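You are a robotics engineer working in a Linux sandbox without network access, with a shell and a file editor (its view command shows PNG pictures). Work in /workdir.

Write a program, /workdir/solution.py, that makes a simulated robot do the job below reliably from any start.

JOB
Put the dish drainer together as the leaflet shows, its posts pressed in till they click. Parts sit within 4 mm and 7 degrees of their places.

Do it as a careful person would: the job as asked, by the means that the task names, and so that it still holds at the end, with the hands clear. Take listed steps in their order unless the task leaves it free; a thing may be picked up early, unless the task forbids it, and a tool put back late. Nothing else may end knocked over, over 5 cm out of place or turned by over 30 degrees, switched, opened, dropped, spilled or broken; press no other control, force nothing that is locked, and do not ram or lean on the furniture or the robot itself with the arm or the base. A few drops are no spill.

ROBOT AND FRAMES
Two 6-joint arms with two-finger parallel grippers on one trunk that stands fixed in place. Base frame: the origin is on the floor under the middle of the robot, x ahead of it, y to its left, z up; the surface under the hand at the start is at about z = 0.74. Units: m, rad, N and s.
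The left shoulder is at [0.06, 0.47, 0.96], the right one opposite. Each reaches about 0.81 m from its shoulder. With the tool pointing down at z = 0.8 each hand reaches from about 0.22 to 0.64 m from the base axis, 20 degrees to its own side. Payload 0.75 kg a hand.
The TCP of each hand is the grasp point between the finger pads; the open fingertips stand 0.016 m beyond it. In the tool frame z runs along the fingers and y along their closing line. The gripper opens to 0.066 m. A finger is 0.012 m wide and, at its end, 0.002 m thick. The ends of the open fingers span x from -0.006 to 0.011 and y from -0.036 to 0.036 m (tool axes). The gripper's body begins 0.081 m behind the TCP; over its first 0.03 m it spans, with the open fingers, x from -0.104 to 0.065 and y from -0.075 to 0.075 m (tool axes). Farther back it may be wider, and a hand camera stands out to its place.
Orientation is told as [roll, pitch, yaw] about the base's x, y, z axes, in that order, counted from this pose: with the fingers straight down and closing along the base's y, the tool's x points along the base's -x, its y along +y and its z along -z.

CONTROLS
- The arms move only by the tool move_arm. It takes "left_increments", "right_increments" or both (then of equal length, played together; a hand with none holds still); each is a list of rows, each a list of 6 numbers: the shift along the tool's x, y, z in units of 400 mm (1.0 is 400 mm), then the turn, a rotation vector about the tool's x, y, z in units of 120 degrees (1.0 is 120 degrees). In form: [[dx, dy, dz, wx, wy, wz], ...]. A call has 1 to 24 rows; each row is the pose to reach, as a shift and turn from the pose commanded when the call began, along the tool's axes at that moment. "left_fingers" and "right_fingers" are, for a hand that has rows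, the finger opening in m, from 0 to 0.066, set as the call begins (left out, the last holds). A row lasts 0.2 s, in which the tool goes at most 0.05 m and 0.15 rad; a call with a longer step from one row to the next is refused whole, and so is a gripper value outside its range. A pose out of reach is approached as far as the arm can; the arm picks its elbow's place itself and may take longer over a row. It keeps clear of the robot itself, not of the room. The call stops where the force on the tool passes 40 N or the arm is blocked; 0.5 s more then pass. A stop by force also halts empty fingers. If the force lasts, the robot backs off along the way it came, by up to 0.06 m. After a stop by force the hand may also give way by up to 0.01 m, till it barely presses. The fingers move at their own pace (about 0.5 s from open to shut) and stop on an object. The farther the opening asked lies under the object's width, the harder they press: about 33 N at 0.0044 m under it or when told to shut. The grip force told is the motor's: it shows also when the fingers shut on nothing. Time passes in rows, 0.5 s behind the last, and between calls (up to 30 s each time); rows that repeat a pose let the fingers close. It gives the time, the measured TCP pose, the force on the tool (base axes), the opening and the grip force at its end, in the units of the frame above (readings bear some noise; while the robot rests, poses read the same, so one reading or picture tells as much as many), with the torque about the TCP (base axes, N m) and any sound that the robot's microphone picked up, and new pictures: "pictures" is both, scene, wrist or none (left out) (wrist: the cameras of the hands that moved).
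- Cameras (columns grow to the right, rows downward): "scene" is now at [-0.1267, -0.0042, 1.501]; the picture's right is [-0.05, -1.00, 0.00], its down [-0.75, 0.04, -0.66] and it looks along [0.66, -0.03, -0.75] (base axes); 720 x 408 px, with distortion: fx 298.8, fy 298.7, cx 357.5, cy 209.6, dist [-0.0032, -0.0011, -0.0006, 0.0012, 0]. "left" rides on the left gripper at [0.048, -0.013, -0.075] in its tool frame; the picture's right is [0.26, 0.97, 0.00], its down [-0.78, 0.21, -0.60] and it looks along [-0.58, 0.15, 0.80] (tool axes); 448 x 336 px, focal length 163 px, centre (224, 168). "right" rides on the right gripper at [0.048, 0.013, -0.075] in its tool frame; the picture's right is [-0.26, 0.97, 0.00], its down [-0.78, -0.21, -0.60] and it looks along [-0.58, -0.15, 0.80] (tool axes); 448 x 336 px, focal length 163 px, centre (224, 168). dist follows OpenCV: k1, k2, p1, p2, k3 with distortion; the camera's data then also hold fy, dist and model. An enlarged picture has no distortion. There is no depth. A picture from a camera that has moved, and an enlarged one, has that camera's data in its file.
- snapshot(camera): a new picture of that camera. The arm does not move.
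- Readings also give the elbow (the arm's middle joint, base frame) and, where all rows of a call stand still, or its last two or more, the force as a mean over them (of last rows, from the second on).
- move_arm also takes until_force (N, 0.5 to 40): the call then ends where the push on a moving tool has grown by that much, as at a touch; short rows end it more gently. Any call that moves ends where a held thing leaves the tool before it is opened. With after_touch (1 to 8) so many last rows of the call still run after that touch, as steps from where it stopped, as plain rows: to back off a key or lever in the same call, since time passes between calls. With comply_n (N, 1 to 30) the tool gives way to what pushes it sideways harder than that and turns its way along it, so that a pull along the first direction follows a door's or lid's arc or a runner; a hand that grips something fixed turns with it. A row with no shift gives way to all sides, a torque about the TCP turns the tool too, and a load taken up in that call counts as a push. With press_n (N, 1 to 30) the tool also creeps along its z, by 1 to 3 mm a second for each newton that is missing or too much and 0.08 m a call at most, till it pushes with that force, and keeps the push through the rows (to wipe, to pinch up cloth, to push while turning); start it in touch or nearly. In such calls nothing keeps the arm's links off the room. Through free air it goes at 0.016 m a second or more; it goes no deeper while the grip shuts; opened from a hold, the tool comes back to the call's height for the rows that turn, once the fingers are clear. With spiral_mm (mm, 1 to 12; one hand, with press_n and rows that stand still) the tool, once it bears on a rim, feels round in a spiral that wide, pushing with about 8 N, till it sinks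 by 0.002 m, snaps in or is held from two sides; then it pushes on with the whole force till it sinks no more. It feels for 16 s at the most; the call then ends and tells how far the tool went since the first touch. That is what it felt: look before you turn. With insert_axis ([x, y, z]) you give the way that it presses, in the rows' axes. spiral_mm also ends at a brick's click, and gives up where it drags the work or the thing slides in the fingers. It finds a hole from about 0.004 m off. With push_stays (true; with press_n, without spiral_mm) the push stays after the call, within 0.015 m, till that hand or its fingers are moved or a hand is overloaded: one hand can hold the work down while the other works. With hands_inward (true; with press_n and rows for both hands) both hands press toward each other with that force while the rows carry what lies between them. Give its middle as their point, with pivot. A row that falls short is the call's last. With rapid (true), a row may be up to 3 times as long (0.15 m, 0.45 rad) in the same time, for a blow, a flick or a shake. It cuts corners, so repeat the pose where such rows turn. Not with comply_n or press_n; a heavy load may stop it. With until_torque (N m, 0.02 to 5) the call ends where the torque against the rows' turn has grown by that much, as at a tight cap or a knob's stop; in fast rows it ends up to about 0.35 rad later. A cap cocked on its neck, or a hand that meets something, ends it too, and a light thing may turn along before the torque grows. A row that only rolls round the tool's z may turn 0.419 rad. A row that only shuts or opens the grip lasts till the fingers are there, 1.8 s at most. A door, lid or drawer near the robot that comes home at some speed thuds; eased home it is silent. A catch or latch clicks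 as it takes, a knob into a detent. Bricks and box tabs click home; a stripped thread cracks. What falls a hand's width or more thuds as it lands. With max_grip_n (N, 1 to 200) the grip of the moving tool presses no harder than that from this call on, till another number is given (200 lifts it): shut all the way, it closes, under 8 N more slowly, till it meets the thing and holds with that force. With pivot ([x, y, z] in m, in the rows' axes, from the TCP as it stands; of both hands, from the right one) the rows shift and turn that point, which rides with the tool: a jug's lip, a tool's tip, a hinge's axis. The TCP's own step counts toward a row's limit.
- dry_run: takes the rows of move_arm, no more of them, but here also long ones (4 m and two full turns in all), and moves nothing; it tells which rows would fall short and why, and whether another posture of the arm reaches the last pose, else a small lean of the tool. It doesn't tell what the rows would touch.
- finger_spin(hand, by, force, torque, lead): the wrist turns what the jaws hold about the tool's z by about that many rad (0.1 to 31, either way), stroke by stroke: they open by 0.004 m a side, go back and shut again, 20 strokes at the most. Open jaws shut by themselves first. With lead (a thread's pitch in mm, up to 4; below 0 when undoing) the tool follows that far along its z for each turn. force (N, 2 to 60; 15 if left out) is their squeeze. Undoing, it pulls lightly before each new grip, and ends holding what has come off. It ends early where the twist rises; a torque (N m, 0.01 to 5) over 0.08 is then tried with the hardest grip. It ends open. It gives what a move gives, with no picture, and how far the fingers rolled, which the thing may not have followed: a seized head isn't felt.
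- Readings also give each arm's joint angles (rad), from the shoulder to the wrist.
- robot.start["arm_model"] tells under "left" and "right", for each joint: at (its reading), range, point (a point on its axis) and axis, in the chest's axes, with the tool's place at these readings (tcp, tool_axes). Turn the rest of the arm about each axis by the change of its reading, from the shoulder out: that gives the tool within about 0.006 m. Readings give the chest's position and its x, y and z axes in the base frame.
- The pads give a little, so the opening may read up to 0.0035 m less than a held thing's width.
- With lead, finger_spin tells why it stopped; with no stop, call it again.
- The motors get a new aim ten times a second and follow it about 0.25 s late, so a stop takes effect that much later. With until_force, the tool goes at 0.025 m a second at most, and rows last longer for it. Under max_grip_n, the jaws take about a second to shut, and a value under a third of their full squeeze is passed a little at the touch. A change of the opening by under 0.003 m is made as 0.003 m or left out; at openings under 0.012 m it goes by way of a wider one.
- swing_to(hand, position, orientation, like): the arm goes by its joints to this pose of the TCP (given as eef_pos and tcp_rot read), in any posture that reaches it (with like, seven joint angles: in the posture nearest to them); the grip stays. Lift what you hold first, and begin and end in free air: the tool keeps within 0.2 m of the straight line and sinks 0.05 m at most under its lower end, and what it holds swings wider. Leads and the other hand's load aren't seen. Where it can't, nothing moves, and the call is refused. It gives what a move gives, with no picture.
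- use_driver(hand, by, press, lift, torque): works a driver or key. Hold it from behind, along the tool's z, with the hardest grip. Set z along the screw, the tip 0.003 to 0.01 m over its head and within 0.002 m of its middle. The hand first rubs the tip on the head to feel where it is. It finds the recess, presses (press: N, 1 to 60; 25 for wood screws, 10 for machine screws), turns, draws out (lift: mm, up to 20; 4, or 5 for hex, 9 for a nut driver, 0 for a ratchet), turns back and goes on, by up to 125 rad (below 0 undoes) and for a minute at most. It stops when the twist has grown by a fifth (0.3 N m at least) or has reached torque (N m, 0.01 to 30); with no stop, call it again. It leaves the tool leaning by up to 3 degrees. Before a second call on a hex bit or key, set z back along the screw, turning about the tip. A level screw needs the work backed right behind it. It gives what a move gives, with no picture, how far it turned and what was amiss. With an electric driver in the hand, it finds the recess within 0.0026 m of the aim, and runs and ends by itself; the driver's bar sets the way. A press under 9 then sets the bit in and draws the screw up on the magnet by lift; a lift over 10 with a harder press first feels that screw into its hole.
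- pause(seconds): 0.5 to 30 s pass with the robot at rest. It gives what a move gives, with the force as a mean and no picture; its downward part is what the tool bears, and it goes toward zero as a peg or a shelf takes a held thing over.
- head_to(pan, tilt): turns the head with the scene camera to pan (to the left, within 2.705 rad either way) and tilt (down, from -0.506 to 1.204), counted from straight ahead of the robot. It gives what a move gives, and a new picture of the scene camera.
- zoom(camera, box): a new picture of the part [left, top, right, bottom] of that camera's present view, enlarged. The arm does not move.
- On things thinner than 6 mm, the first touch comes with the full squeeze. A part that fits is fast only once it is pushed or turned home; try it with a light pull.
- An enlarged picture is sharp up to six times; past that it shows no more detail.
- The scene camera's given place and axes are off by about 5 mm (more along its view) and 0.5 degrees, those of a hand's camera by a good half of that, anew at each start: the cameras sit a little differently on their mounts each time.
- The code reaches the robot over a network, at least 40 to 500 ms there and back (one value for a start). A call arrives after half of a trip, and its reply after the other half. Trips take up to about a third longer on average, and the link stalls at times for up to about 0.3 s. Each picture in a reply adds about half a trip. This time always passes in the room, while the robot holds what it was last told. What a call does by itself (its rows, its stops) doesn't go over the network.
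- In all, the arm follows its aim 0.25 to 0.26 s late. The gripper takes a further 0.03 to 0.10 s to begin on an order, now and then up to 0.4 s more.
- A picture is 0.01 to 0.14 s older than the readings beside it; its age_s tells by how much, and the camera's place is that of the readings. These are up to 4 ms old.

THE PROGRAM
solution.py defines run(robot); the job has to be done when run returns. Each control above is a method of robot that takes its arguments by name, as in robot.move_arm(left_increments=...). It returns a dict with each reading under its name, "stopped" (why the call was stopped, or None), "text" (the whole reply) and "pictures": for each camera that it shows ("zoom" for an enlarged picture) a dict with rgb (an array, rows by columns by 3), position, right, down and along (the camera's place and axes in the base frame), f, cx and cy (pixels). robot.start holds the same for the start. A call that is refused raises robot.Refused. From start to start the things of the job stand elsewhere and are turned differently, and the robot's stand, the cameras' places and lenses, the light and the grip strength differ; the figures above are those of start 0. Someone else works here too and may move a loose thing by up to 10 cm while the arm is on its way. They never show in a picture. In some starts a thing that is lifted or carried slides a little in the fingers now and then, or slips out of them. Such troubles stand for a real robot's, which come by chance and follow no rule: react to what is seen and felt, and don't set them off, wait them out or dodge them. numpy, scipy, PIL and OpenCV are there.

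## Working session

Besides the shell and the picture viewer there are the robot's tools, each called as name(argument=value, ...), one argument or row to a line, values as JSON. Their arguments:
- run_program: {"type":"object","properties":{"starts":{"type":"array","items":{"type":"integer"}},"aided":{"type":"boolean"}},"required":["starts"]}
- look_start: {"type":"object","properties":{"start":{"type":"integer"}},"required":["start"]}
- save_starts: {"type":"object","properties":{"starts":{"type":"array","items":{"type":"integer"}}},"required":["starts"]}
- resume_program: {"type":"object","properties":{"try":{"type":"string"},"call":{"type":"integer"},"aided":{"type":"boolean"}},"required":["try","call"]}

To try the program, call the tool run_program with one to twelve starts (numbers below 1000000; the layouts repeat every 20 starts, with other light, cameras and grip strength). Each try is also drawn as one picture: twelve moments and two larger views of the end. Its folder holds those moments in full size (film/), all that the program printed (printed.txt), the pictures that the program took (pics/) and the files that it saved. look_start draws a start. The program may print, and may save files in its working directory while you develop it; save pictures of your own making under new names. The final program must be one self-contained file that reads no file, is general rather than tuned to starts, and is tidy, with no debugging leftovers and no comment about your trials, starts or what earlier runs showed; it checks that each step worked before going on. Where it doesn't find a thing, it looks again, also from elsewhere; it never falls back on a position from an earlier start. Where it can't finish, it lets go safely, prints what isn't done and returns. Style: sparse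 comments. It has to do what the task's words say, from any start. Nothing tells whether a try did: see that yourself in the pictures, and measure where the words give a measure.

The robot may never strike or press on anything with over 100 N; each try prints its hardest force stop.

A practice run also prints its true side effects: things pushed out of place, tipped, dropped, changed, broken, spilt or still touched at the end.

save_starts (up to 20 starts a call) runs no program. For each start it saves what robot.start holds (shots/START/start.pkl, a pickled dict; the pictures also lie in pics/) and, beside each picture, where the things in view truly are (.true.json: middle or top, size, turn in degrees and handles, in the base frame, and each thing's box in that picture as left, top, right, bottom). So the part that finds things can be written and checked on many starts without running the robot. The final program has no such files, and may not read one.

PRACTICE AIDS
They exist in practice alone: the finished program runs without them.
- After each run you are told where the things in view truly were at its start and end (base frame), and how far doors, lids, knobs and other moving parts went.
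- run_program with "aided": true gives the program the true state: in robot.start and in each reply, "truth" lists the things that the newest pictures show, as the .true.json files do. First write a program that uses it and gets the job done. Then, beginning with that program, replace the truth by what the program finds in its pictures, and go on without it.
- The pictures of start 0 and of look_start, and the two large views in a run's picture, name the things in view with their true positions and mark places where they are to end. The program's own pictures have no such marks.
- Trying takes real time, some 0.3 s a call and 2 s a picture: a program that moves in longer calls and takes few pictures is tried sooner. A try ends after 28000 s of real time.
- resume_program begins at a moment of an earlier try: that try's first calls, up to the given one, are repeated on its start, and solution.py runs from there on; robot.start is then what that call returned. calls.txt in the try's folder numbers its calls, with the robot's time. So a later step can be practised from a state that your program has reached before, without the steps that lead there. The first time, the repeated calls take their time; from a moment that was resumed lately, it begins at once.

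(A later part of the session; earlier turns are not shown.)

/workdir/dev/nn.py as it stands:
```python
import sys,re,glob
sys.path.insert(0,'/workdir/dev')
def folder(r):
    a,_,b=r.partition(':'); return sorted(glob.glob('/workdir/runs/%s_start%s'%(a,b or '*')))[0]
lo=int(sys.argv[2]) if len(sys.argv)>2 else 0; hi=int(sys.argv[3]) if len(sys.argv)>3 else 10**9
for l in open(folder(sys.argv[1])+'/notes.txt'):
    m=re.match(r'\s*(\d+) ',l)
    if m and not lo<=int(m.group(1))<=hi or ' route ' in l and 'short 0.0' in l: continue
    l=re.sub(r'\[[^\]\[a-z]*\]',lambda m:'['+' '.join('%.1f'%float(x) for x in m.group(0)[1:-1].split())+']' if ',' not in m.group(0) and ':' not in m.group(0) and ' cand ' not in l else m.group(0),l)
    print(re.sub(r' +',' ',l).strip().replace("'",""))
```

```bash
cd /workdir/dev; python nn.py 030:79 430 640 | cut -c1-190 | head -150; ls /workdir/runs/030_start79 | head -50
```

```text
436 grip 55.2 [1.0 1.1 -0.9] [0.1 -0.2 0.2]
437 DELIVER cutlery cup 0.00 True
442 see base [right, scene, left] 0 s0.67 n404 x1.2
442 see cutlery cup [right, scene, left] 0 s0.77 n563 x2.1
442 standing [4.9 23.8 1.4]
448 feed over 6.7 off 1.3 [0.8 0.9] [0.1 -0.0 -0.1] [4.8 5.2 -2.2] [3.7 -53.5 -0.5 1.7 -2.7 0.8]
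449 feed over -0.8 off 3.8 [3.1 2.2] [0.5 -0.5 -0.0] [0.4 -1.2 5.6] [3.3 -2.1 -4.5 0.4 -2.3 0.3]
450 feed over -1.1 off 2.0 [1.5 0.9] [0.2 -0.1 -0.2] [-3.0 -3.5 5.9] [2.8 -2.4 -5.0 0.0 -7.7 4.2]
451 feed over -3.4 off 2.0 [-1.3 -1.4] [-0.1 0.3 -0.1] [-0.1 -0.5 0.4] [2.4 -8.6 -1.4 0.4 -0.8 4.5]
452 feed over -10.1 off 0.7 [-0.7 -0.1] [0.2 0.1 -0.0] [1.1 -0.0 1.1] [2.4 -2.1 -2.5 2.4 5.8 3.2]
455 see base [right, scene, left] 0 s0.72 n360 x1.5
455 see cutlery cup [right, scene, left] 0 s0.69 n544 x1.8
455 see cutlery cup [right, scene, left] 1 s0.71 n543 x1.0
455 see cutlery cup [right, scene, left] 2 s0.73 n519 x1.0
455 standing [0.9 4.0 1.5]
456 sink h 2.9 [0.3 1.0] [1.1 -1.1 -0.0] [0.4 -1.1 1.5]
457 sink h 0.3 [0.1 0.8] [0.9 -0.9 -0.1] [4.4 3.1 3.4]
458 sink h -0.5 [-0.2 0.0] [0.3 -0.5 0.1] [3.1 2.6 5.7]
466 see cutlery cup [scene, right] 0 s0.79 n385 x1.3
466 PLACED cutlery cup [0.5 -0.7 0.3]
466 FETCH divider 2 right 0.36 lean 10 [1.9 0.0 96.4]
471 see post board [scene] 0 s0.67 n217 x1.2
471 see divider 2 [right, scene] 0 s0.87 n150 x0.8
480 grip 1.8 [1.1 0.0 1.8] [0.2 -0.3 -0.1]
481 draw h 0.0 [0.0 0.0] [0.0 0.0 0.0] [4.9 3.5 5.2] [-1.2 -22.9 -2.8 -1.6 5.6 1.9]
482 draw h 0.1 [0.0 0.2] [-0.0 -0.0 0.0] [2.8 3.0 0.4] [-0.9 -28.5 -6.8 -1.1 14.7 0.7]
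483 draw h 0.6 [2.4 2.5] [0.4 -0.5 0.1] [2.2 1.4 -2.2] [-0.3 -33.6 -10.7 -0.0 12.6 -0.4]
484 draw h 3.7 [2.8 3.0] [0.6 -0.7 0.1] [-0.8 -1.0 -2.1] [0.3 -38.6 -5.9 0.6 0.6 0.9]
485 draw h 4.9 [2.1 2.4] [0.5 -0.6 0.2] [0.9 0.3 -1.9] [0.7 -45.5 -4.2 1.3 -2.1 -1.2]
486 draw h 8.0 [1.1 -0.4] [0.1 -0.3 -0.0] [1.5 1.2 -2.2] [-0.5 -47.4 -3.4 -0.8 0.1 -0.5]
487 draw h 10.0 [1.9 0.1] [0.2 -0.4 0.1] [1.1 0.8 -2.7] [-1.3 -50.9 -4.3 -1.9 -0.9 -2.1]
488 draw h 13.9 [2.2 0.9] [0.3 -0.4 0.1] [1.1 0.3 -2.5] [-1.9 -50.9 -5.1 -1.4 -2.8 -4.0]
490 see post board [right, scene] 0 s0.70 n350 x1.2
490 host moved [-0.6 -1.8 -1.6] [-0.1 0.4 0.2]
491 draw h 16.8 [2.4 1.1] [0.3 -0.5 0.1] [0.1 0.1 -2.8] [-1.8 -53.7 -4.7 -2.5 -2.4 -3.7]
492 draw h 24.1 [1.1 0.6] [-0.0 -0.0 0.1] [2.2 1.7 -1.5] [-1.9 -45.0 -8.1 -2.4 0.4 -4.1]
494 see post board [right, scene] 0 s0.69 n357 x1.3
494 host moved [-0.7 -1.7 -1.6] [-0.1 0.4 0.2]
495 DELIVER divider 2 0.01 True
500 see cutlery cup [right, scene, left] 0 s0.78 n722 x1.2
500 see divider 2 [right, scene, left] 0 s0.85 n239 x1.1
500 standing [3.0 84.2 1.2]
505 feed over 7.2 off 0.5 [-0.4 0.3] [0.1 0.1 -0.1] [3.6 3.2 -1.1] [0.8 -49.8 -0.7 2.1 -2.9 4.3]
506 feed over -0.7 off 2.8 [2.2 1.6] [0.3 -0.5 -0.1] [0.4 0.3 5.0] [1.8 1.1 -8.5 -1.4 1.7 7.4]
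507 feed over -0.8 off 1.9 [1.6 0.9] [0.2 -0.5 0.3] [-5.0 -5.1 4.0] [2.2 -0.8 -5.8 -2.4 -10.2 1.4]
508 feed over -5.2 off 0.7 [0.5 0.3] [0.2 -0.5 0.4] [0.9 0.6 1.6] [2.2 -6.3 2.0 -2.0 -6.0 -1.7]
511 see cutlery cup [right, scene, left] 0 s0.82 n692 x1.5
511 see divider 2 [right, scene, left] 0 s0.87 n237 x0.9
511 standing [0.5 70.6 0.6]
512 sink h 68.5 [0.4 0.9] [0.3 -0.6 0.2] [-3.0 -3.2 0.5]
513 sink h 52.3 [1.5 2.3] [0.7 -0.9 0.1] [2.6 1.8 1.8]
514 sink h 39.3 [1.3 2.3] [1.0 -1.0 0.0] [2.1 1.3 2.7]
515 sink h 24.7 [2.3 2.2] [0.8 -1.1 -0.2] [3.6 2.8 2.9]
516 sink h 12.0 [2.1 2.3] [1.0 -1.1 -0.1] [3.0 2.0 2.2]
517 sink h 0.1 [1.6 2.2] [0.9 -0.9 -0.2] [2.7 0.2 11.0]
525 see divider 2 [scene, right] 0 s0.89 n97 x0.7
525 PLACED divider 2 [0.3 0.0 0.5]
525 FETCH divider 1 right 0.30 lean 0 [3.0 0.0 96.0]
529 see post board [scene] 0 s0.59 n217 x2.1
529 see divider 1 [right, scene] 0 s0.90 n169 x0.9
542 grip 1.8 [0.8 0.7 1.4] [0.1 -0.2 0.3]
543 draw h 0.0 [0.0 0.0] [0.0 0.0 0.0] [0.4 0.7 0.0] [0.4 -24.4 -5.6 2.1 1.6 -0.7]
544 draw h 0.2 [0.8 0.6] [0.1 -0.2 -0.1] [2.5 1.0 -0.1] [0.3 -31.4 -8.3 2.7 7.4 -0.1]
545 draw h 0.8 [2.7 1.9] [0.4 -0.6 -0.1] [0.6 0.1 0.3] [0.8 -38.1 -9.9 2.2 4.9 2.3]
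546 draw h 4.7 [2.3 0.6] [0.1 -0.5 -0.1] [1.6 1.6 -2.3] [1.2 -37.9 -10.8 -1.6 3.1 4.8]
547 draw h 7.4 [2.1 0.7] [0.1 -0.4 -0.1] [0.3 0.3 -2.3] [1.6 -39.7 -12.7 -3.4 3.2 6.7]
548 draw h 10.7 [1.6 0.6] [0.1 -0.4 -0.1] [-0.1 0.3 -2.9] [2.4 -41.8 -11.8 -5.3 0.4 8.8]
549 draw h 14.1 [0.3 1.0] [0.1 -0.1 0.3] [-0.1 0.3 -3.0] [2.7 -42.6 -12.7 -2.6 1.8 2.2]
551 see post board [right, scene] 0 s0.60 n335 x1.6
551 host moved [-2.1 -1.6 -0.6] [-0.2 0.4 0.4]
552 draw h 19.8 [-0.1 1.0] [0.2 0.0 0.2] [0.1 -0.3 -3.0] [1.9 -40.4 -10.0 1.2 -4.2 -2.5]
553 draw h 24.4 [0.0 0.2] [0.1 0.2 0.0] [1.1 0.2 -2.8] [-0.0 -37.0 -13.3 3.6 5.1 -4.1]
555 see post board [right, scene] 0 s0.61 n342 x1.2
555 host moved [-1.4 -1.3 -0.7] [-0.2 0.3 0.2]
556 DELIVER divider 1 0.00 True
560 see cutlery cup [right, scene, left] 0 s0.77 n786 x2.8
560 see divider 1 [right, scene, left] 0 s0.88 n224 x1.8
560 standing [4.5 83.5 1.6]
566 feed over 9.8 off 1.2 [-0.4 -1.0] [0.0 -0.1 0.2] [4.2 3.0 -0.8] [-0.2 -48.0 -2.9 -0.7 -6.0 -0.8]
567 feed over -1.2 off 2.9 [2.2 1.9] [0.8 -0.7 0.1] [-2.3 -1.4 0.9] [-0.7 -3.9 -10.9 0.4 1.8 -0.3]
568 feed over -10.4 off 4.0 [2.8 2.9] [1.1 -1.0 0.1] [1.5 0.7 1.5] [-0.7 -1.2 -9.6 1.3 7.3 -0.7]
571 see cutlery cup [right, scene, left] 0 s0.47 n792 x5.2
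571 see cutlery cup [right, scene, left] 1 s0.52 n789 x1.9
571 TROUBLE the cutlery cup has been moved
575 see base [scene] 0 s0.66 n378 x0.9
576 see hoop board [scene] 0 s0.80 n351 x0.7
577 see post board [scene] 0 s0.52 n278 x1.8
577 see post board [scene] 1 s0.53 n276 x0.9
578 see cutlery cup [scene] 0 s0.10 n285 x1.7
578 see cutlery cup [scene] 1 s0.23 n298 x3.1
578 see cutlery cup [scene] 0 s0.09 n282 x0.6
578 see cutlery cup [scene] 1 s0.24 n298 x3.2
581 see cutlery cup [scene, left] 0 s0.11 n577 x2.0
581 see cutlery cup [scene, left] 1 s0.19 n656 x2.6
581 see cutlery cup [scene, left] 0 s0.13 n582 x1.1
581 see cutlery cup [scene, left] 1 s0.19 n640 x2.5
583 see cutlery cup [scene] 0 s0.11 n281 x1.8
583 see cutlery cup [scene] 1 s0.18 n307 x2.2
583 see cutlery cup [scene] 0 s0.19 n320 x2.2
583 see cutlery cup [scene] 1 s0.23 n303 x2.9
586 see cutlery cup [scene, left] 0 s0.13 n594 x2.6
586 see cutlery cup [scene, left] 1 s0.18 n668 x2.5
586 see cutlery cup [scene, left] 0 s0.14 n599 x2.6
586 see cutlery cup [scene, left] 1 s0.18 n624 x2.3
590 cand cutlery cup 0.55 [ 0.47 -0.14 0.83] -127 s0.65 n234 x0.8
590 cand cutlery cup 0.54 [ 0.47 -0.14 0.83] -122 s0.63 n234 x1.0
590 cand cutlery cup 0.52 [ 0.47 -0.14 0.83] 57 s0.63 n234 x1.0
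590 cand cutlery cup 0.51 [ 0.48 -0.14 0.82] 95 s0.66 n191 x1.4
590 cand cutlery cup 0.50 [ 0.46 -0.14 0.76] 104 s0.76 n382 x2.5
590 cand cutlery cup 0.48 [ 0.46 -0.14 0.76] 104 s0.78 n382 x2.6
591 see cutlery cup [scene] 0 s0.86 n343 x0.6
591 FOUND cutlery cup [0.5 -0.1 0.8] [0.2 0.0 104.2]
591 DELIVER divider 1 0.00 True
596 see cutlery cup [right, scene, left] 0 s0.66 n791 x4.0
596 see cutlery cup [right, scene, left] 1 s0.64 n792 x1.9
596 see divider 1 [right, scene, left] 0 s0.49 n237 x1.1
596 see divider 1 [right, scene, left] 1 s0.80 n235 x1.5
596 standing [8.8 86.4 9.7]
602 feed over 7.4 off 1.2 [1.0 -0.5] [0.5 -0.1 0.1] [1.3 2.1 -1.3] [-1.1 -45.5 5.2 -0.1 -10.2 -3.3]
603 feed over 7.5 off 1.2 [0.4 -1.1] [0.3 -0.0 0.1] [4.1 4.1 1.0] [-0.7 -45.5 10.8 -2.4 -13.3 -2.7]
604 feed over 4.4 off 0.7 [0.4 -0.6] [0.4 -0.0 -0.0] [5.7 5.5 1.0] [-1.0 -44.2 2.9 -2.1 -6.4 -2.4]
605 feed over 2.3 off 0.8 [0.8 -0.3] [0.4 -0.0 -0.1] [5.8 5.6 0.5] [-1.2 -40.6 -5.8 -3.1 -0.7 -2.1]
606 feed over -0.4 off 1.5 [1.2 0.6] [0.5 0.0 -0.2] [2.1 1.8 -0.7] [-1.2 -35.1 -12.0 -3.1 7.5 -0.7]
607 feed over -0.7 off 1.1 [0.9 0.5] [0.4 0.3 -0.3] [4.7 4.5 4.1] [-1.7 -28.3 -6.3 -2.2 2.8 0.1]
608 feed over -0.9 off 0.4 [-0.1 0.2] [0.2 0.6 -0.3] [4.0 4.4 8.2] [-1.7 -21.1 -6.3 -0.9 5.2 1.7]
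609 feed over -0.8 off 0.3 [-0.0 0.2] [0.2 0.6 -0.2] [-1.1 -0.4 1.7] [-1.8 -21.1 -6.1 0.0 4.5 3.8]
610 feed over -0.8 off 0.8 [-0.7 -0.1] [0.1 0.8 -0.2] [1.6 2.2 5.9] [-1.8 -19.4 4.0 0.9 -2.5 4.6]
611 feed over -0.9 off 0.1 [-0.1 0.0] [0.0 0.7 0.1] [5.0 5.4 9.6] [-1.6 -17.8 1.0 0.7 4.6 2.6]
614 see cutlery cup [right, scene, left] 0 s0.77 n799 x4.9
614 see divider 1 [right, scene, left] 0 s0.79 n241 x0.9
614 standing [2.4 75.4 0.5]
614 feed over -0.6 off 2.4 [2.1 -0.2] [-0.2 0.5 -0.7] [5.0 5.4 9.6] [-1.6 -17.8 1.0 0.7 4.6 2.6]
615 feed over -0.5 off 2.3 [2.0 -0.1] [-0.2 0.6 -0.7] [0.2 0.7 4.9] [-1.9 -15.6 -2.8 -3.2 -3.2 11.2]
616 feed over -0.5 off 1.0 [0.8 -0.4] [-0.3 0.9 -0.2] [0.8 2.1 5.3] [-2.2 -16.0 -2.2 -5.7 -4.6 10.6]
617 feed over -0.5 off 0.5 [0.4 -0.3] [-0.2 1.0 -0.1] [-0.5 1.4 4.1] [-3.1 -15.8 -2.6 -5.8 -4.7 10.1]
618 feed over -0.7 off 0.9 [-0.6 -0.6] [-0.2 1.3 -0.1] [-1.3 1.3 13.7] [-4.5 8.0 4.2 -2.4 -4.5 9.7]
619 feed over -0.7 off 0.3 [0.1 -0.3] [-0.1 1.2 0.1] [-4.3 -2.5 8.2] [-4.4 8.7 3.1 -3.6 3.2 7.9]
620 feed over -0.8 off 0.3 [0.1 -0.3] [-0.1 1.2 0.1] [-0.1 1.7 12.8] [-4.4 8.6 2.8 -4.4 3.9 6.9]
621 feed over -0.8 off 1.0 [0.8 0.5] [0.1 0.9 0.2] [-5.4 -2.9 9.1] [-4.1 3.1 12.6 -5.7 -7.0 5.0]
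628 see cutlery cup [right, scene, left] 0 s0.75 n810 x5.4
628 see divider 1 [right, scene, left] 0 s0.82 n241 x0.8
628 standing [2.2 90.0 1.0]
631 feed over 6.4 off 0.5 [0.5 0.1] [0.3 -0.2 -0.0] [4.6 4.4 1.0] [-2.5 -40.6 15.0 1.6 -13.0 1.1]
632 feed over 3.8 off 1.3 [1.1 0.8] [0.3 -0.4 0.0] [5.2 5.1 1.2] [-1.6 -39.0 8.3 -0.1 -10.7 1.1]
633 feed over 3.7 off 1.2 [0.9 0.8] [0.3 -0.3 0.0] [0.3 1.2 -0.1] [-1.6 -37.8 10.7 0.3 -15.0 1.8]
634 feed over 2.7 off 0.4 [0.1 0.3] [0.2 -0.2 0.1] [2.6 2.6 0.7] [-1.3 -38.4 13.8 0.3 -16.5 1.6]
635 feed over -0.6 off 0.8 [-0.2 0.7] [0.1 -0.0 -0.1] [4.8 4.2 2.7] [-0.7 -29.5 -8.5 0.8 1.4 2.0]
636 feed over -0.6 off 1.0 [-0.3 0.9] [-0.1 0.2 -0.2] [2.6 2.5 4.6] [-0.7 -19.0 -12.1 2.5 6.9 2.1]
637 feed over 0.5 off 1.0 [0.2 0.9] [-0.1 0.1 0.1] [-4.5 -4.6 -1.8] [-0.6 -20.6 -5.5 4.0 -1.8 0.2]
638 feed over -0.0 off 1.6 [1.5 0.1] [-0.2 -0.1 0.2] [2.2 2.0 1.1] [-1.1 -19.4 3.4 0.7 -6.4 -1.0]
calls.txt
film
film.png
log.pkl
notes.txt
pics
printed.txt
solution.py
state_117.pkl
state_144.pkl
state_174.pkl
state_201.pkl
state_230.pkl
state_261.pkl
state_289.pkl
state_316.pkl
state_32.pkl
state_345.pkl
state_372.pkl
state_378.pkl
state_390.pkl
state_422.pkl
state_437.pkl
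state_466.pkl
state_495.pkl
state_525.pkl
state_556.pkl
state_56.pkl
state_591.pkl
state_733.pkl
state_851.pkl
state_89.pkl
state_977.pkl
state_983.pkl
```

```bash
cd /workdir/dev; cat v4.py; ls /workdir/runs/030_start79/pics | tr '\n' ' ' | cut -c1-1500; cat d1.py; python d1.py 030:79 right 560-576
```

```text
# v4.py run things idx... : overlays
from off import *
ims=[]
for a in sys.argv[3:]:
    g,v=at_call(sys.argv[1],int(a)); im=overlay(g,v,[g.by[n] for n in sys.argv[2].split(',') if n],2); k=min(1,640/im.shape[1]); ims.append(cv2.resize(im,None,fx=k,fy=k,interpolation=cv2.INTER_AREA))
save('v',tile(ims,2 if len(ims)<5 else 3))
000_left.json 000_left.png 000_right.json 000_right.png 000_scene.json 000_scene.png 002_scene.json 002_scene.png 003_zoom.json 003_zoom.png 004_zoom.json 004_zoom.png 005_zoom.json 005_zoom.png 006_zoom.json 006_zoom.png 007_zoom.json 007_zoom.png 009_zoom.json 009_zoom.png 011_zoom.json 011_zoom.png 012_zoom.json 012_zoom.png 014_zoom.json 014_zoom.png 016_zoom.json 016_zoom.png 019_zoom.json 019_zoom.png 023_zoom.json 023_zoom.png 026_zoom.json 026_zoom.png 029_zoom.json 029_zoom.png 031_zoom.json 031_zoom.png 034_zoom.json 034_zoom.png 038_zoom.json 038_zoom.png 041_zoom.json 041_zoom.png 045_zoom.json 045_zoom.png 046_zoom.json 046_zoom.png 062_zoom.json 062_zoom.png 063_zoom.json 063_zoom.png 069_zoom.json 069_zoom.png 070_zoom.json 070_zoom.png 076_zoom.json 076_zoom.png 077_zoom.json 077_zoom.png 078_zoom.json 078_zoom.png 092_zoom.json 092_zoom.png 093_zoom.json 093_zoom.png 094_zoom.json 094_zoom.png 1007_zoom.json 1007_zoom.png 1008_zoom.json 1008_zoom.png 1009_zoom.json 1009_zoom.png 1019_zoom.json 1019_zoom.png 1020_zoom.json 1020_zoom.png 1021_zoom.json 1021_zoom.png 1033_zoom.json 1033_zoom.png 1034_zoom.json 1034_zoom.png 1035_zoom.json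 1035_zoom.png 1036_zoom.json 1036_zoom.png 1037_zoom.json 1037_zoom.png 1038_zoom.json 1038_zoom.png 1039_zoom.json 1039_zoom.png 1040_zoom.json 1040_zoom.png 1041_zoom.json 1041_zoom.png 1042_zoom.json 1042_zoom.png 1043_zoom.json 1043_zoom.png 1044_zoom.json 1044_zoom.png 109_zoom.json 109_zoom.png 110_zoom.json 110_zoom.png 
from off import *
L=load(sys.argv[1]); side=sys.argv[2]
for a in sys.argv[3:]:
    lo,hi=map(int,a.split('-')); g,_=replay(L,lo-1); arm=g.arms[side]; T0=None
    for i in range(lo,hi+1):
        n,k,r,v=L[i]
        if n!='move_arm': continue
        g.take(r); T=arm.pose
        if T0 is None: T0=T; q0=arm.q
        d=gap(T0,T)
        print(i,'w%.1f'%(arm.width/MM),'d',(d[:3]/MM).round(1),(d[3:]/DEG).round(1),'F',arm.force.round(1),'tq',np.array(r[side+'_ft_torque']),'dq',((arm.q-q0)*1e3).round(0),r['stopped'] or '')
    print()
561 w1.8 d [0. 0. 0.] [0. 0. 0.] F [4.3 4.2 0.9] tq [-0.08  0.11  0.  ] dq [0. 0. 0. 0. 0. 0.] 
562 w1.8 d [ 0.8 -0.4 -1.8] [-0.  -0.3 -0.1] F [5.2 4.7 0.3] tq [-0.06  0.11  0.03] dq [-0. -0.  6. -4. -9.  1.] 
563 w1.8 d [ 0.  -1.  -3.7] [-0.1 -0.3 -0.1] F [ 4.6  3.6 -0.9] tq [-0.02 -0.02 -0.01] dq [  0.  -3.  17.  -5. -17.   2.] 
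564 w1.8 d [ 0.3 -0.8  1.4] [ 0.3 -0.7 -0. ] F [ 3.1  3.1 -1.5] tq [-0.01 -0.05 -0.02] dq [  0. -12.  17.  -4. -17.   1.] 
565 w1.8 d [-0.7 -0.1  1.9] [ 0.6 -0.4 -0.3] F [ 1.6  1.5 -1.3] tq [-0.04 -0.02  0.04] dq [ -0. -14.  18.   2. -17.   5.] 
566 w1.8 d [1.2 0.6 5.9] [ 0.6 -0.8 -0.4] F [ 4.2  3.  -0.8] tq [-0.06  0.09  0.  ] dq [  0. -13.   3.  -2.  -8.   7.] 
567 w1.8 d [-0.3 -1.  -5.1] [-0.2 -0.2 -0.2] F [-2.3 -1.4  0.9] tq [-0.04  0.05  0.01] dq [  1.  -1.  19.  -4. -18.   5.] 
568 w1.8 d [ -0.5  -1.5 -14.3] [-0.5  0.  -0.2] F [1.5 0.6 1.5] tq [ 0.03 -0.09  0.04] dq [  1.   9.  33.  -5. -36.   5.] 
572 w1.8 d [ -0.3  -2.1 -15.1] [-0.5  0.1 -0.2] F [-0.1 -1.1  0.7] tq [ 0.05 -0.11  0.01] dq [ -0.   9.  35.  -5. -37.   4.] 
573 w1.8 d [-118.2 -336.8   93.4] [ 1.4 -0.4 86.9] F [ 3.5 -0.5  0.5] tq [0.02 0.01 0.01] dq [ -681.  -942.   954.    -9.   -24. -2196.] 
574 w1.8 d [-123.8 -340.5   93.3] [ 1.  -0.8 88.6] F [3.3 1.1 2.2] tq [ 0.    0.11 -0.03] dq [ -694.  -968.   976.    -9.   -30. -2240.] 
```

```bash
cd /workdir/dev; python v4.py 030:79 "cutlery cup,divider 1" 558 559 560 569 570 571
```

```text
(no output)
```

View /workdir/pics/v.png

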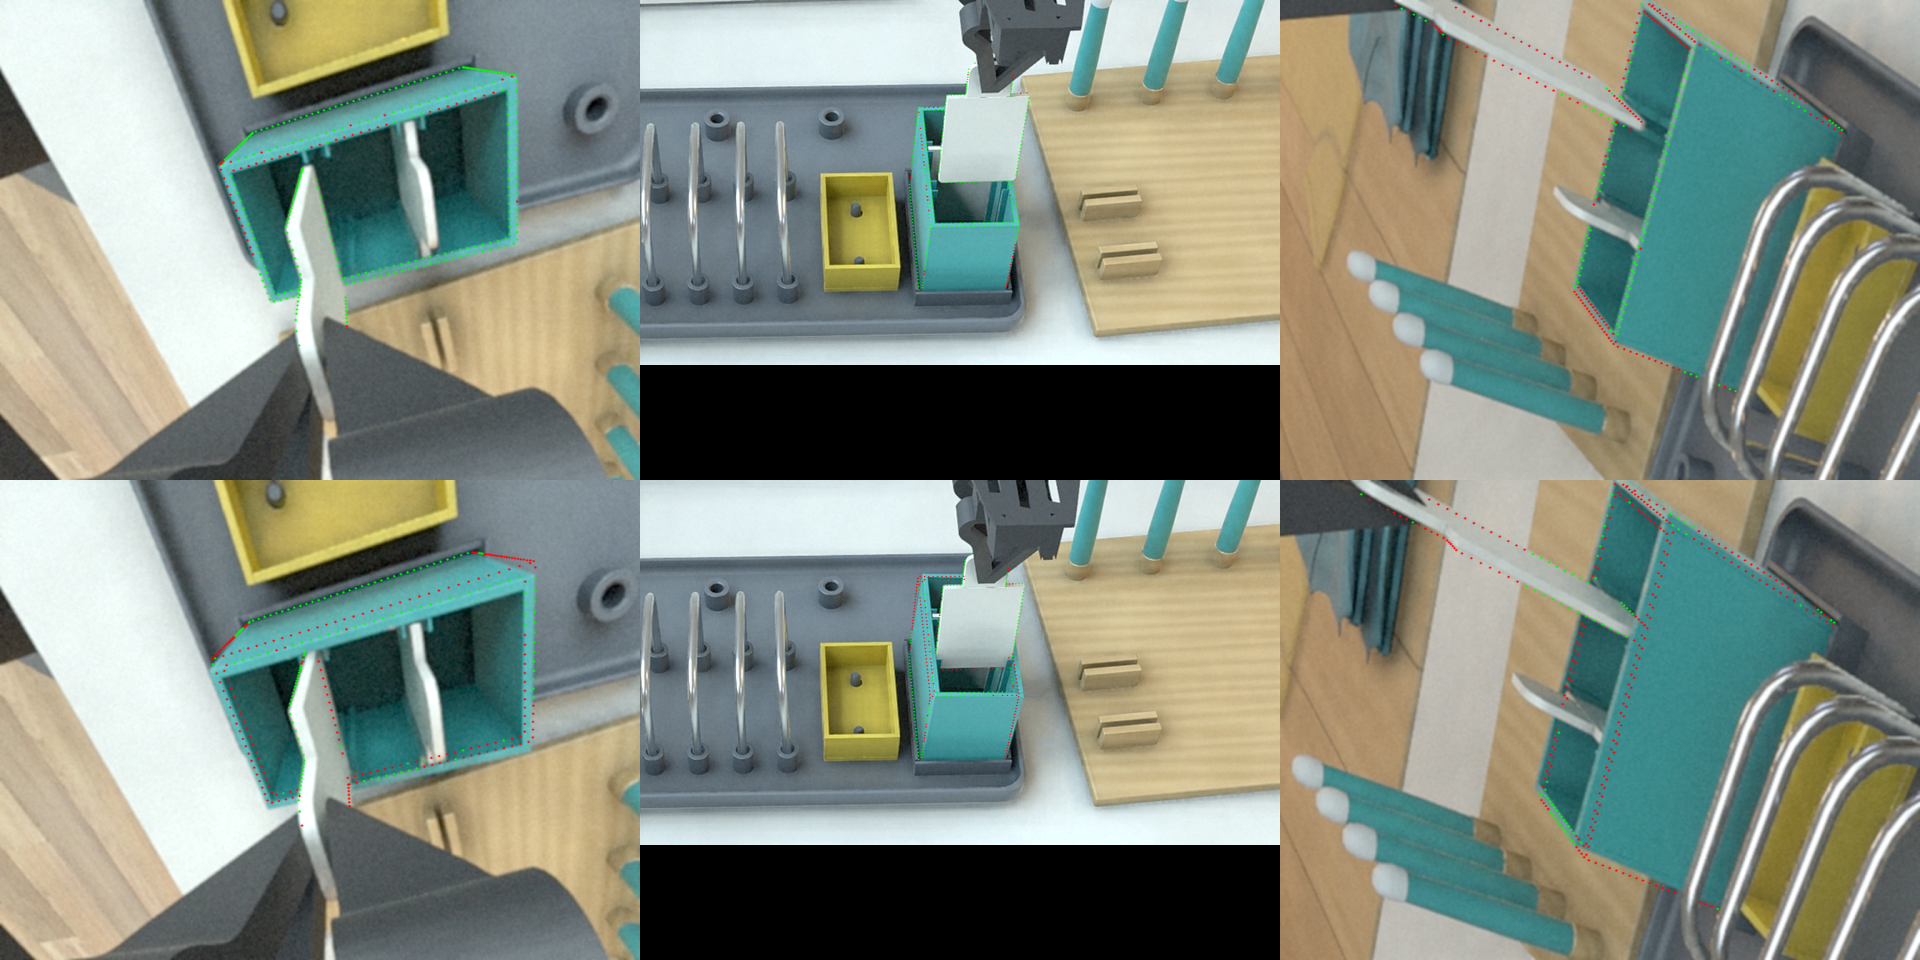

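```bash
cd /workdir/dev; grep -E '^ *(57[0-9]) ' /workdir/runs/030_start79/notes.txt | grep route; sed -n '572,576p' /workdir/runs/030_start79/calls.txt | cut -c1-300; python nn.py 030:55 455 560 | cut -c1-170 | grep -v draw | head -70
```

```text
 571   route left h 0.74 short 0.0
 572   route right h 0.83 short 0.0
 578   route left h 0.74 short 0.0
572 813.0 s move_arm
573 818.6 s move_arm
574 819.8 s move_arm
575 819.9 s zoom
576 820.2 s zoom
455 sink h 6.7 [0.7 0.5] [0.8 0.2 -0.1] [-1.6 -2.5 0.9]
456 sink h 0.4 [0.5 0.7] [0.6 -0.0 -0.1] [2.6 1.6 6.3]
464 see cutlery cup [scene, right] 0 s0.82 n400 x0.9
464 PLACED cutlery cup [0.4 -0.0 0.3]
464 FETCH divider 2 right 0.36 lean 10 [1.9 0.0 96.4]
467 see post board [scene] 0 s0.58 n218 x3.3
467 see divider 2 [right, scene] 0 s0.78 n147 x1.3
479 grip 2.0 [0.1 0.9 0.8] [0.3 -0.0 0.1]
488 see post board [right, scene] 0 s0.57 n332 x1.6
488 host moved [-0.1 -2.6 -1.2] [-0.1 0.4 -0.5]
493 see post board [right, scene] 0 s0.57 n350 x1.6
493 host moved [-0.0 -2.8 -1.5] [-0.2 0.3 -0.5]
494 DELIVER divider 2 0.01 True
499 see cutlery cup [right, scene, left] 0 s0.15 n757 x1.7
499 see cutlery cup [right, scene, left] 1 s0.17 n741 x3.3
499 TROUBLE the cutlery cup has been moved
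502 see base [scene] 0 s0.21 n402 x2.9
502 see base [scene] 1 s0.57 n439 x3.5
503 see hoop board [scene] 0 s0.69 n351 x2.7
504 see post board [scene] 0 s0.64 n204 x2.3
505 see cutlery cup [scene] 0 s0.90 n280 x0.4
505 DELIVER divider 2 0.01 True
510 see cutlery cup [right, scene, left] 0 s0.80 n745 x1.0
510 see divider 2 [right, scene, left] 0 s0.92 n237 x0.9
510 standing [7.8 83.6 1.4]
515 feed over 8.5 off 1.7 [0.2 -1.6] [-0.2 0.2 -0.2] [6.6 4.8 0.8] [-1.4 -44.1 -6.3 2.7 2.7 0.1]
516 feed over -0.9 off 2.6 [2.5 0.1] [0.3 -0.5 -0.2] [-1.8 -0.7 1.9] [-0.8 -4.4 -3.9 -0.5 1.1 2.6]
517 feed over -1.3 off 0.5 [0.4 -0.1] [-0.0 -0.4 -0.1] [-2.3 -1.8 11.4] [2.8 6.9 5.5 -5.8 -3.7 5.7]
518 feed over -1.3 off 0.5 [0.4 -0.1] [-0.0 -0.4 -0.1] [-4.3 -3.1 8.9] [2.8 6.9 5.5 -6.7 -4.9 6.5]
519 feed over -9.4 off 2.9 [1.0 2.7] [0.6 -0.7 0.2] [2.3 1.3 7.7] [2.7 -3.2 -2.9 -1.2 2.0 1.9]
522 see cutlery cup [right, scene, left] 0 s0.78 n719 x3.0
522 see divider 2 [right, scene, left] 0 s0.90 n224 x0.8
522 standing [1.5 66.5 0.8]
523 sink h 65.9 [1.0 1.6] [0.5 -0.7 0.3] [1.6 0.4 1.7]
524 sink h 51.7 [1.8 2.8] [0.8 -1.0 0.4] [2.8 1.4 2.1]
525 sink h 38.1 [1.7 2.2] [0.8 -0.9 0.3] [2.0 1.6 2.2]
526 sink h 23.9 [2.0 1.8] [0.7 -1.0 0.2] [2.1 1.6 1.8]
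527 sink h 10.3 [1.6 1.9] [0.9 -1.1 0.1] [2.5 1.6 2.2]
528 sink h -0.0 [1.7 2.0] [0.7 -0.8 0.3] [3.5 1.6 9.2]
536 see divider 2 [scene, right] 0 s0.94 n94 x0.5
536 PLACED divider 2 [0.1 0.2 0.1]
536 FETCH divider 1 right 0.30 lean 0 [3.0 0.0 96.0]
540 see post board [scene] 0 s0.72 n176 x0.4
540 see divider 1 [right, scene] 0 s0.94 n172 x0.8
550 grip 2.0 [0.0 0.1 -0.8] [-0.0 0.1 -0.1]
558 see post board [right, scene] 0 s0.66 n287 x1.1
558 host moved [-1.7 -0.7 0.2] [0.2 0.3 -0.1]
```

```bash
cd /workdir/dev; python nn.py 030:70 770 900 | cut -c1-170 | grep -v draw | head -90; echo; python nn.py 030:44 735 800 | cut -c1-170 | grep -v draw | head -60
```

```text
774 see base [right, scene, left] 0 s0.69 n408 x1.8
774 see post 2 [right, scene, left] 0 s0.76 n130 x3.1
774 standing [5.5 23.1 4.1]
783 feed over 5.1 off 1.1 [0.5 0.9] [0.3 -0.1 0.0] [-2.1 -3.0 -0.1] [-2.2 -30.4 -16.2 4.9 -1.4 -2.4]
784 feed over -0.8 off 1.1 [1.1 0.3] [0.3 -0.2 -0.2] [-5.5 -4.2 3.6] [-1.6 -2.7 -10.8 -6.7 -2.2 10.6]
785 feed over -1.0 off 0.6 [-0.4 -0.5] [0.0 -0.0 -0.1] [-1.8 -1.6 6.3] [-1.4 5.9 -7.2 -5.1 -0.2 6.0]
786 feed over -1.0 off 0.9 [-0.5 -0.7] [-0.1 0.0 -0.0] [-4.5 -2.8 7.1] [-1.2 6.4 -9.5 -9.5 8.4 8.3]
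787 feed over -0.9 off 0.2 [-0.2 -0.1] [0.1 -0.2 -0.1] [-6.3 -4.5 6.1] [-0.7 5.2 -3.8 -10.3 2.7 8.9]
790 see base [right, scene, left] 0 s0.66 n392 x1.3
790 see post 2 [right, scene, left] 0 s0.47 n136 x2.2
790 see post 2 [right, scene, left] 1 s0.76 n140 x1.1
790 standing [6.0 13.7 5.6]
790 feed over 0.7 off 5.9 [4.0 4.5] [4.0 -3.8 -1.1] [-6.3 -4.5 6.1] [-0.7 5.2 -3.8 -10.3 2.7 8.9]
791 feed over 0.3 off 2.5 [1.4 2.1] [3.2 -3.3 -0.8] [-6.1 -5.3 6.1] [-0.5 0.5 -4.3 -5.7 -8.3 7.3]
792 feed over 0.2 off 1.0 [0.1 1.0] [2.9 -3.1 -0.5] [-0.9 -1.2 3.8] [-1.1 -2.4 -2.6 5.8 -10.8 -1.9]
793 feed over -0.2 off 2.4 [-2.0 -1.4] [2.2 -2.5 -0.5] [1.6 1.3 6.5] [-1.1 4.6 -2.5 -2.0 4.6 7.3]
794 feed over -0.2 off 1.9 [-1.6 -1.0] [2.3 -2.7 -0.4] [3.4 2.7 8.6] [-0.8 4.7 -0.9 -1.2 11.7 4.9]
795 feed over -0.1 off 1.1 [-0.9 0.5] [2.5 -3.2 -0.3] [-5.5 -3.9 7.5] [0.5 5.2 3.1 3.3 7.8 -3.1]
796 feed over -0.2 off 1.3 [-1.4 0.0] [2.3 -3.1 -0.1] [6.8 5.8 10.6] [0.7 5.7 -0.7 5.9 17.2 -3.0]
797 feed over -0.0 off 0.3 [-0.1 0.3] [2.2 -3.5 -0.6] [-1.4 -2.0 9.2] [4.2 7.5 -1.8 -21.0 14.6 27.1]
805 see base [right, scene, left] 0 s0.70 n386 x0.9
805 see post 2 [right, scene, left] 0 s0.83 n143 x1.4
805 standing [3.7 24.9 5.9]
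807 feed over 8.5 off 0.6 [-0.4 0.5] [0.4 -0.5 -0.3] [9.0 6.6 -2.7] [4.2 -57.1 -5.2 -30.5 -3.0 30.9]
808 feed over -1.0 off 2.0 [1.4 1.4] [1.0 -0.7 0.1] [1.6 1.4 2.3] [0.3 -2.6 -8.4 14.1 3.0 -12.5]
809 feed over -10.5 off 4.2 [3.9 1.8] [1.0 -1.3 -0.3] [0.5 0.4 1.6] [2.2 -3.1 -11.9 -41.0 -3.0 41.9]
812 see base [right, scene, left] 0 s0.58 n348 x0.9
812 see post 2 [right, scene, left] 0 s0.78 n112 x2.2
812 standing [1.4 2.5 0.6]
813 sink h 0.8 [1.1 0.2] [-0.4 0.3 -0.2] [2.0 -0.4 3.4]
813 press [0.0 0.0 0.0] [2.0 -0.4 3.4] [1.7 -6.9 -2.0 9.2 -3.6 -11.2]
814 press [0.3 1.0 -0.3] [6.3 3.7 8.8] [2.8 3.2 -0.3 -43.2 17.5 46.4]
815 press [0.2 -0.4 -0.4] [1.0 1.4 12.0] [-2.0 14.2 2.4 -6.9 17.4 0.4]
816 press [-0.7 -1.6 -0.9] [6.2 3.4 13.5] [-0.7 27.1 4.7 2.0 20.9 -4.8]
817 TEXT None [heard: snap]
817 press [-0.8 -1.7 -1.2] [6.4 4.9 14.2] [-2.0 35.5 3.6 -11.4 24.8 10.0]
825 see post 2 [scene, right] 0 s0.58 n124 x2.7
825 see post 2 [scene, right] 1 s0.74 n136 x1.4
825 TROUBLE the post 2 is not seen in its place
828 see base [scene] 0 s0.60 n386 x2.6
829 see hoop board [scene] 0 s0.74 n351 x2.6
830 see post board [scene] 0 s0.66 n289 x1.1
831 see post 2 [scene] 0 s0.87 n65 x0.5
831 FETCH post 3 right 0.66 lean 35 [0.2 0.0 89.0]
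835 see post board [scene] 0 s0.66 n289 x0.5
835 see post 3 [right, scene] 0 s0.83 n94 x0.9
852 grip 29.6 [4.2 1.0 8.1] [0.4 -1.1 -0.3]
858 TROUBLE the hand did not get hold of the post 3
861 see base [scene] 0 s0.64 n315 x0.3
862 see hoop board [scene] 0 s0.74 n351 x0.5
863 see post board [scene] 0 s0.66 n289 x0.6
864 see post 3 [scene] 0 s0.83 n65 x0.6
864 FETCH post 3 right 0.85 lean 40 [-0.3 0.0 89.0]
868 see post board [scene] 0 s0.68 n289 x0.5
868 see post 3 [right, scene] 0 s0.82 n91 x0.5
882 grip 12.6 [-0.7 -0.4 -0.5] [0.1 0.1 0.1]
892 see post board [right, scene] 0 s0.75 n336 x0.9
892 host moved [-0.7 -0.2 -1.7] [-0.2 0.4 -0.2]
897 see post board [right, scene] 0 s0.75 n340 x1.1
897 host moved [-0.7 -0.3 -1.7] [-0.2 0.4 -0.3]
898 DELIVER post 3 0.09 True

738 feed over 7.1 off 0.9 [-0.8 0.3] [0.2 -0.1 0.1] [-0.8 -1.5 -1.8] [-0.7 -51.1 -13.7 9.0 -5.0 -4.0]
739 feed over 0.6 off 1.0 [-0.6 -0.7] [0.1 -0.3 0.0] [-5.4 -4.6 3.2] [-0.5 -4.6 -8.0 0.9 0.1 2.8]
740 feed over 0.5 off 1.5 [-0.9 -1.2] [-0.0 -0.3 -0.0] [-6.9 -5.8 8.3] [-0.2 7.6 -5.5 -2.4 0.3 4.0]
741 feed over 0.7 off 1.8 [-1.2 -1.4] [-0.1 -0.3 0.1] [-5.7 -4.0 7.1] [-0.1 5.4 -0.4 -4.2 4.3 -0.7]
742 feed over 0.5 off 0.8 [-0.4 -0.7] [0.4 -0.4 -0.3] [-5.7 -4.5 7.5] [-0.4 3.2 6.8 -2.7 0.6 -0.1]
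745 see base [right, scene, left] 0 s0.69 n421 x1.4
745 see post 2 [right, scene, left] 0 s0.84 n159 x3.1
745 standing [4.0 13.8 3.4]
745 feed over 0.8 off 4.0 [0.8 3.9] [3.2 -1.1 -0.1] [-5.7 -4.5 7.5] [-0.4 3.2 6.8 -2.7 0.6 -0.1]
746 feed over 0.8 off 2.1 [-0.1 2.1] [2.6 -1.2 0.4] [-2.0 -2.3 6.1] [-0.3 1.0 6.9 8.0 -5.6 -2.8]
747 feed over 0.6 off 1.0 [-0.2 1.0] [2.1 -1.5 0.9] [-2.8 -3.2 6.2] [0.3 -1.4 8.6 13.5 -7.0 -10.3]
748 feed over 0.5 off 2.0 [-1.2 -1.7] [1.4 -1.3 1.1] [4.1 3.5 8.5] [-0.1 -2.4 3.5 0.8 8.1 2.2]
749 feed over 0.4 off 1.9 [-1.1 -1.6] [1.4 -1.1 0.8] [4.4 4.1 7.9] [-0.0 -2.1 2.5 -9.7 16.4 11.9]
750 feed over 0.4 off 0.7 [0.7 -0.3] [1.9 -1.4 0.5] [4.8 4.3 9.1] [-0.0 -0.1 3.0 -10.9 12.5 9.7]
751 feed over 0.4 off 0.9 [0.9 0.1] [2.2 -1.3 0.6] [0.9 1.7 9.1] [-2.3 0.6 4.3 2.2 9.3 -4.6]
759 see base [right, scene, left] 0 s0.73 n413 x1.7
759 see post 2 [right, scene, left] 0 s0.80 n161 x1.9
759 standing [2.5 29.9 2.9]
762 feed over 6.4 off 1.1 [1.0 -0.3] [0.4 -0.1 0.2] [7.1 4.8 -2.1] [-4.8 -54.5 -4.1 16.0 -0.4 -10.3]
763 feed over -11.3 off 3.9 [2.1 3.3] [0.9 -1.3 0.4] [-7.0 -5.5 1.6] [0.5 -20.5 4.1 4.0 -5.1 -6.3]
766 see base [right, scene, left] 0 s0.69 n374 x1.2
766 see post 2 [right, scene, left] 0 s0.80 n132 x2.7
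766 standing [0.6 1.4 1.5]
767 sink h 1.3 [0.3 0.0] [-1.5 -0.2 0.5] [1.6 1.0 2.4]
767 press [0.0 0.0 0.0] [1.6 1.0 2.4] [0.3 -21.0 4.8 6.1 -4.4 -4.3]
768 press [0.1 0.0 -0.4] [6.0 4.4 8.2] [1.3 -10.7 9.3 -8.1 4.5 5.0]
769 press [0.6 0.0 -0.3] [5.7 4.9 10.2] [-0.4 -1.7 10.8 -14.8 6.5 5.3]
770 TEXT None [heard: snap]
770 press [0.7 0.7 -1.1] [8.2 9.1 9.2] [-1.6 5.5 12.5 -24.1 11.2 15.2]
774 glide blocked [11.0 10.6 -5.2]
776 see post 2 [scene, right] 0 s0.65 n121 x2.9
776 see post 2 [scene, right] 1 s0.87 n125 x1.3
776 TROUBLE the post 2 is not seen in its place
779 see base [scene] 0 s0.08 n356 x2.3
779 see base [scene] 1 s0.48 n470 x2.4
780 see hoop board [scene] 0 s0.69 n351 x2.1
781 see post board [scene] 0 s0.61 n284 x1.4
782 see post 2 [scene] 0 s0.90 n65 x0.3
782 FETCH post 3 right 0.42 lean 30 [0.6 0.0 89.0]
787 see post board [scene] 0 s0.64 n286 x0.6
787 see post 3 [right, scene] 0 s0.82 n112 x0.8
799 grip 12.7 [0.5 0.1 -0.2] [0.0 -0.1 -0.1]
```

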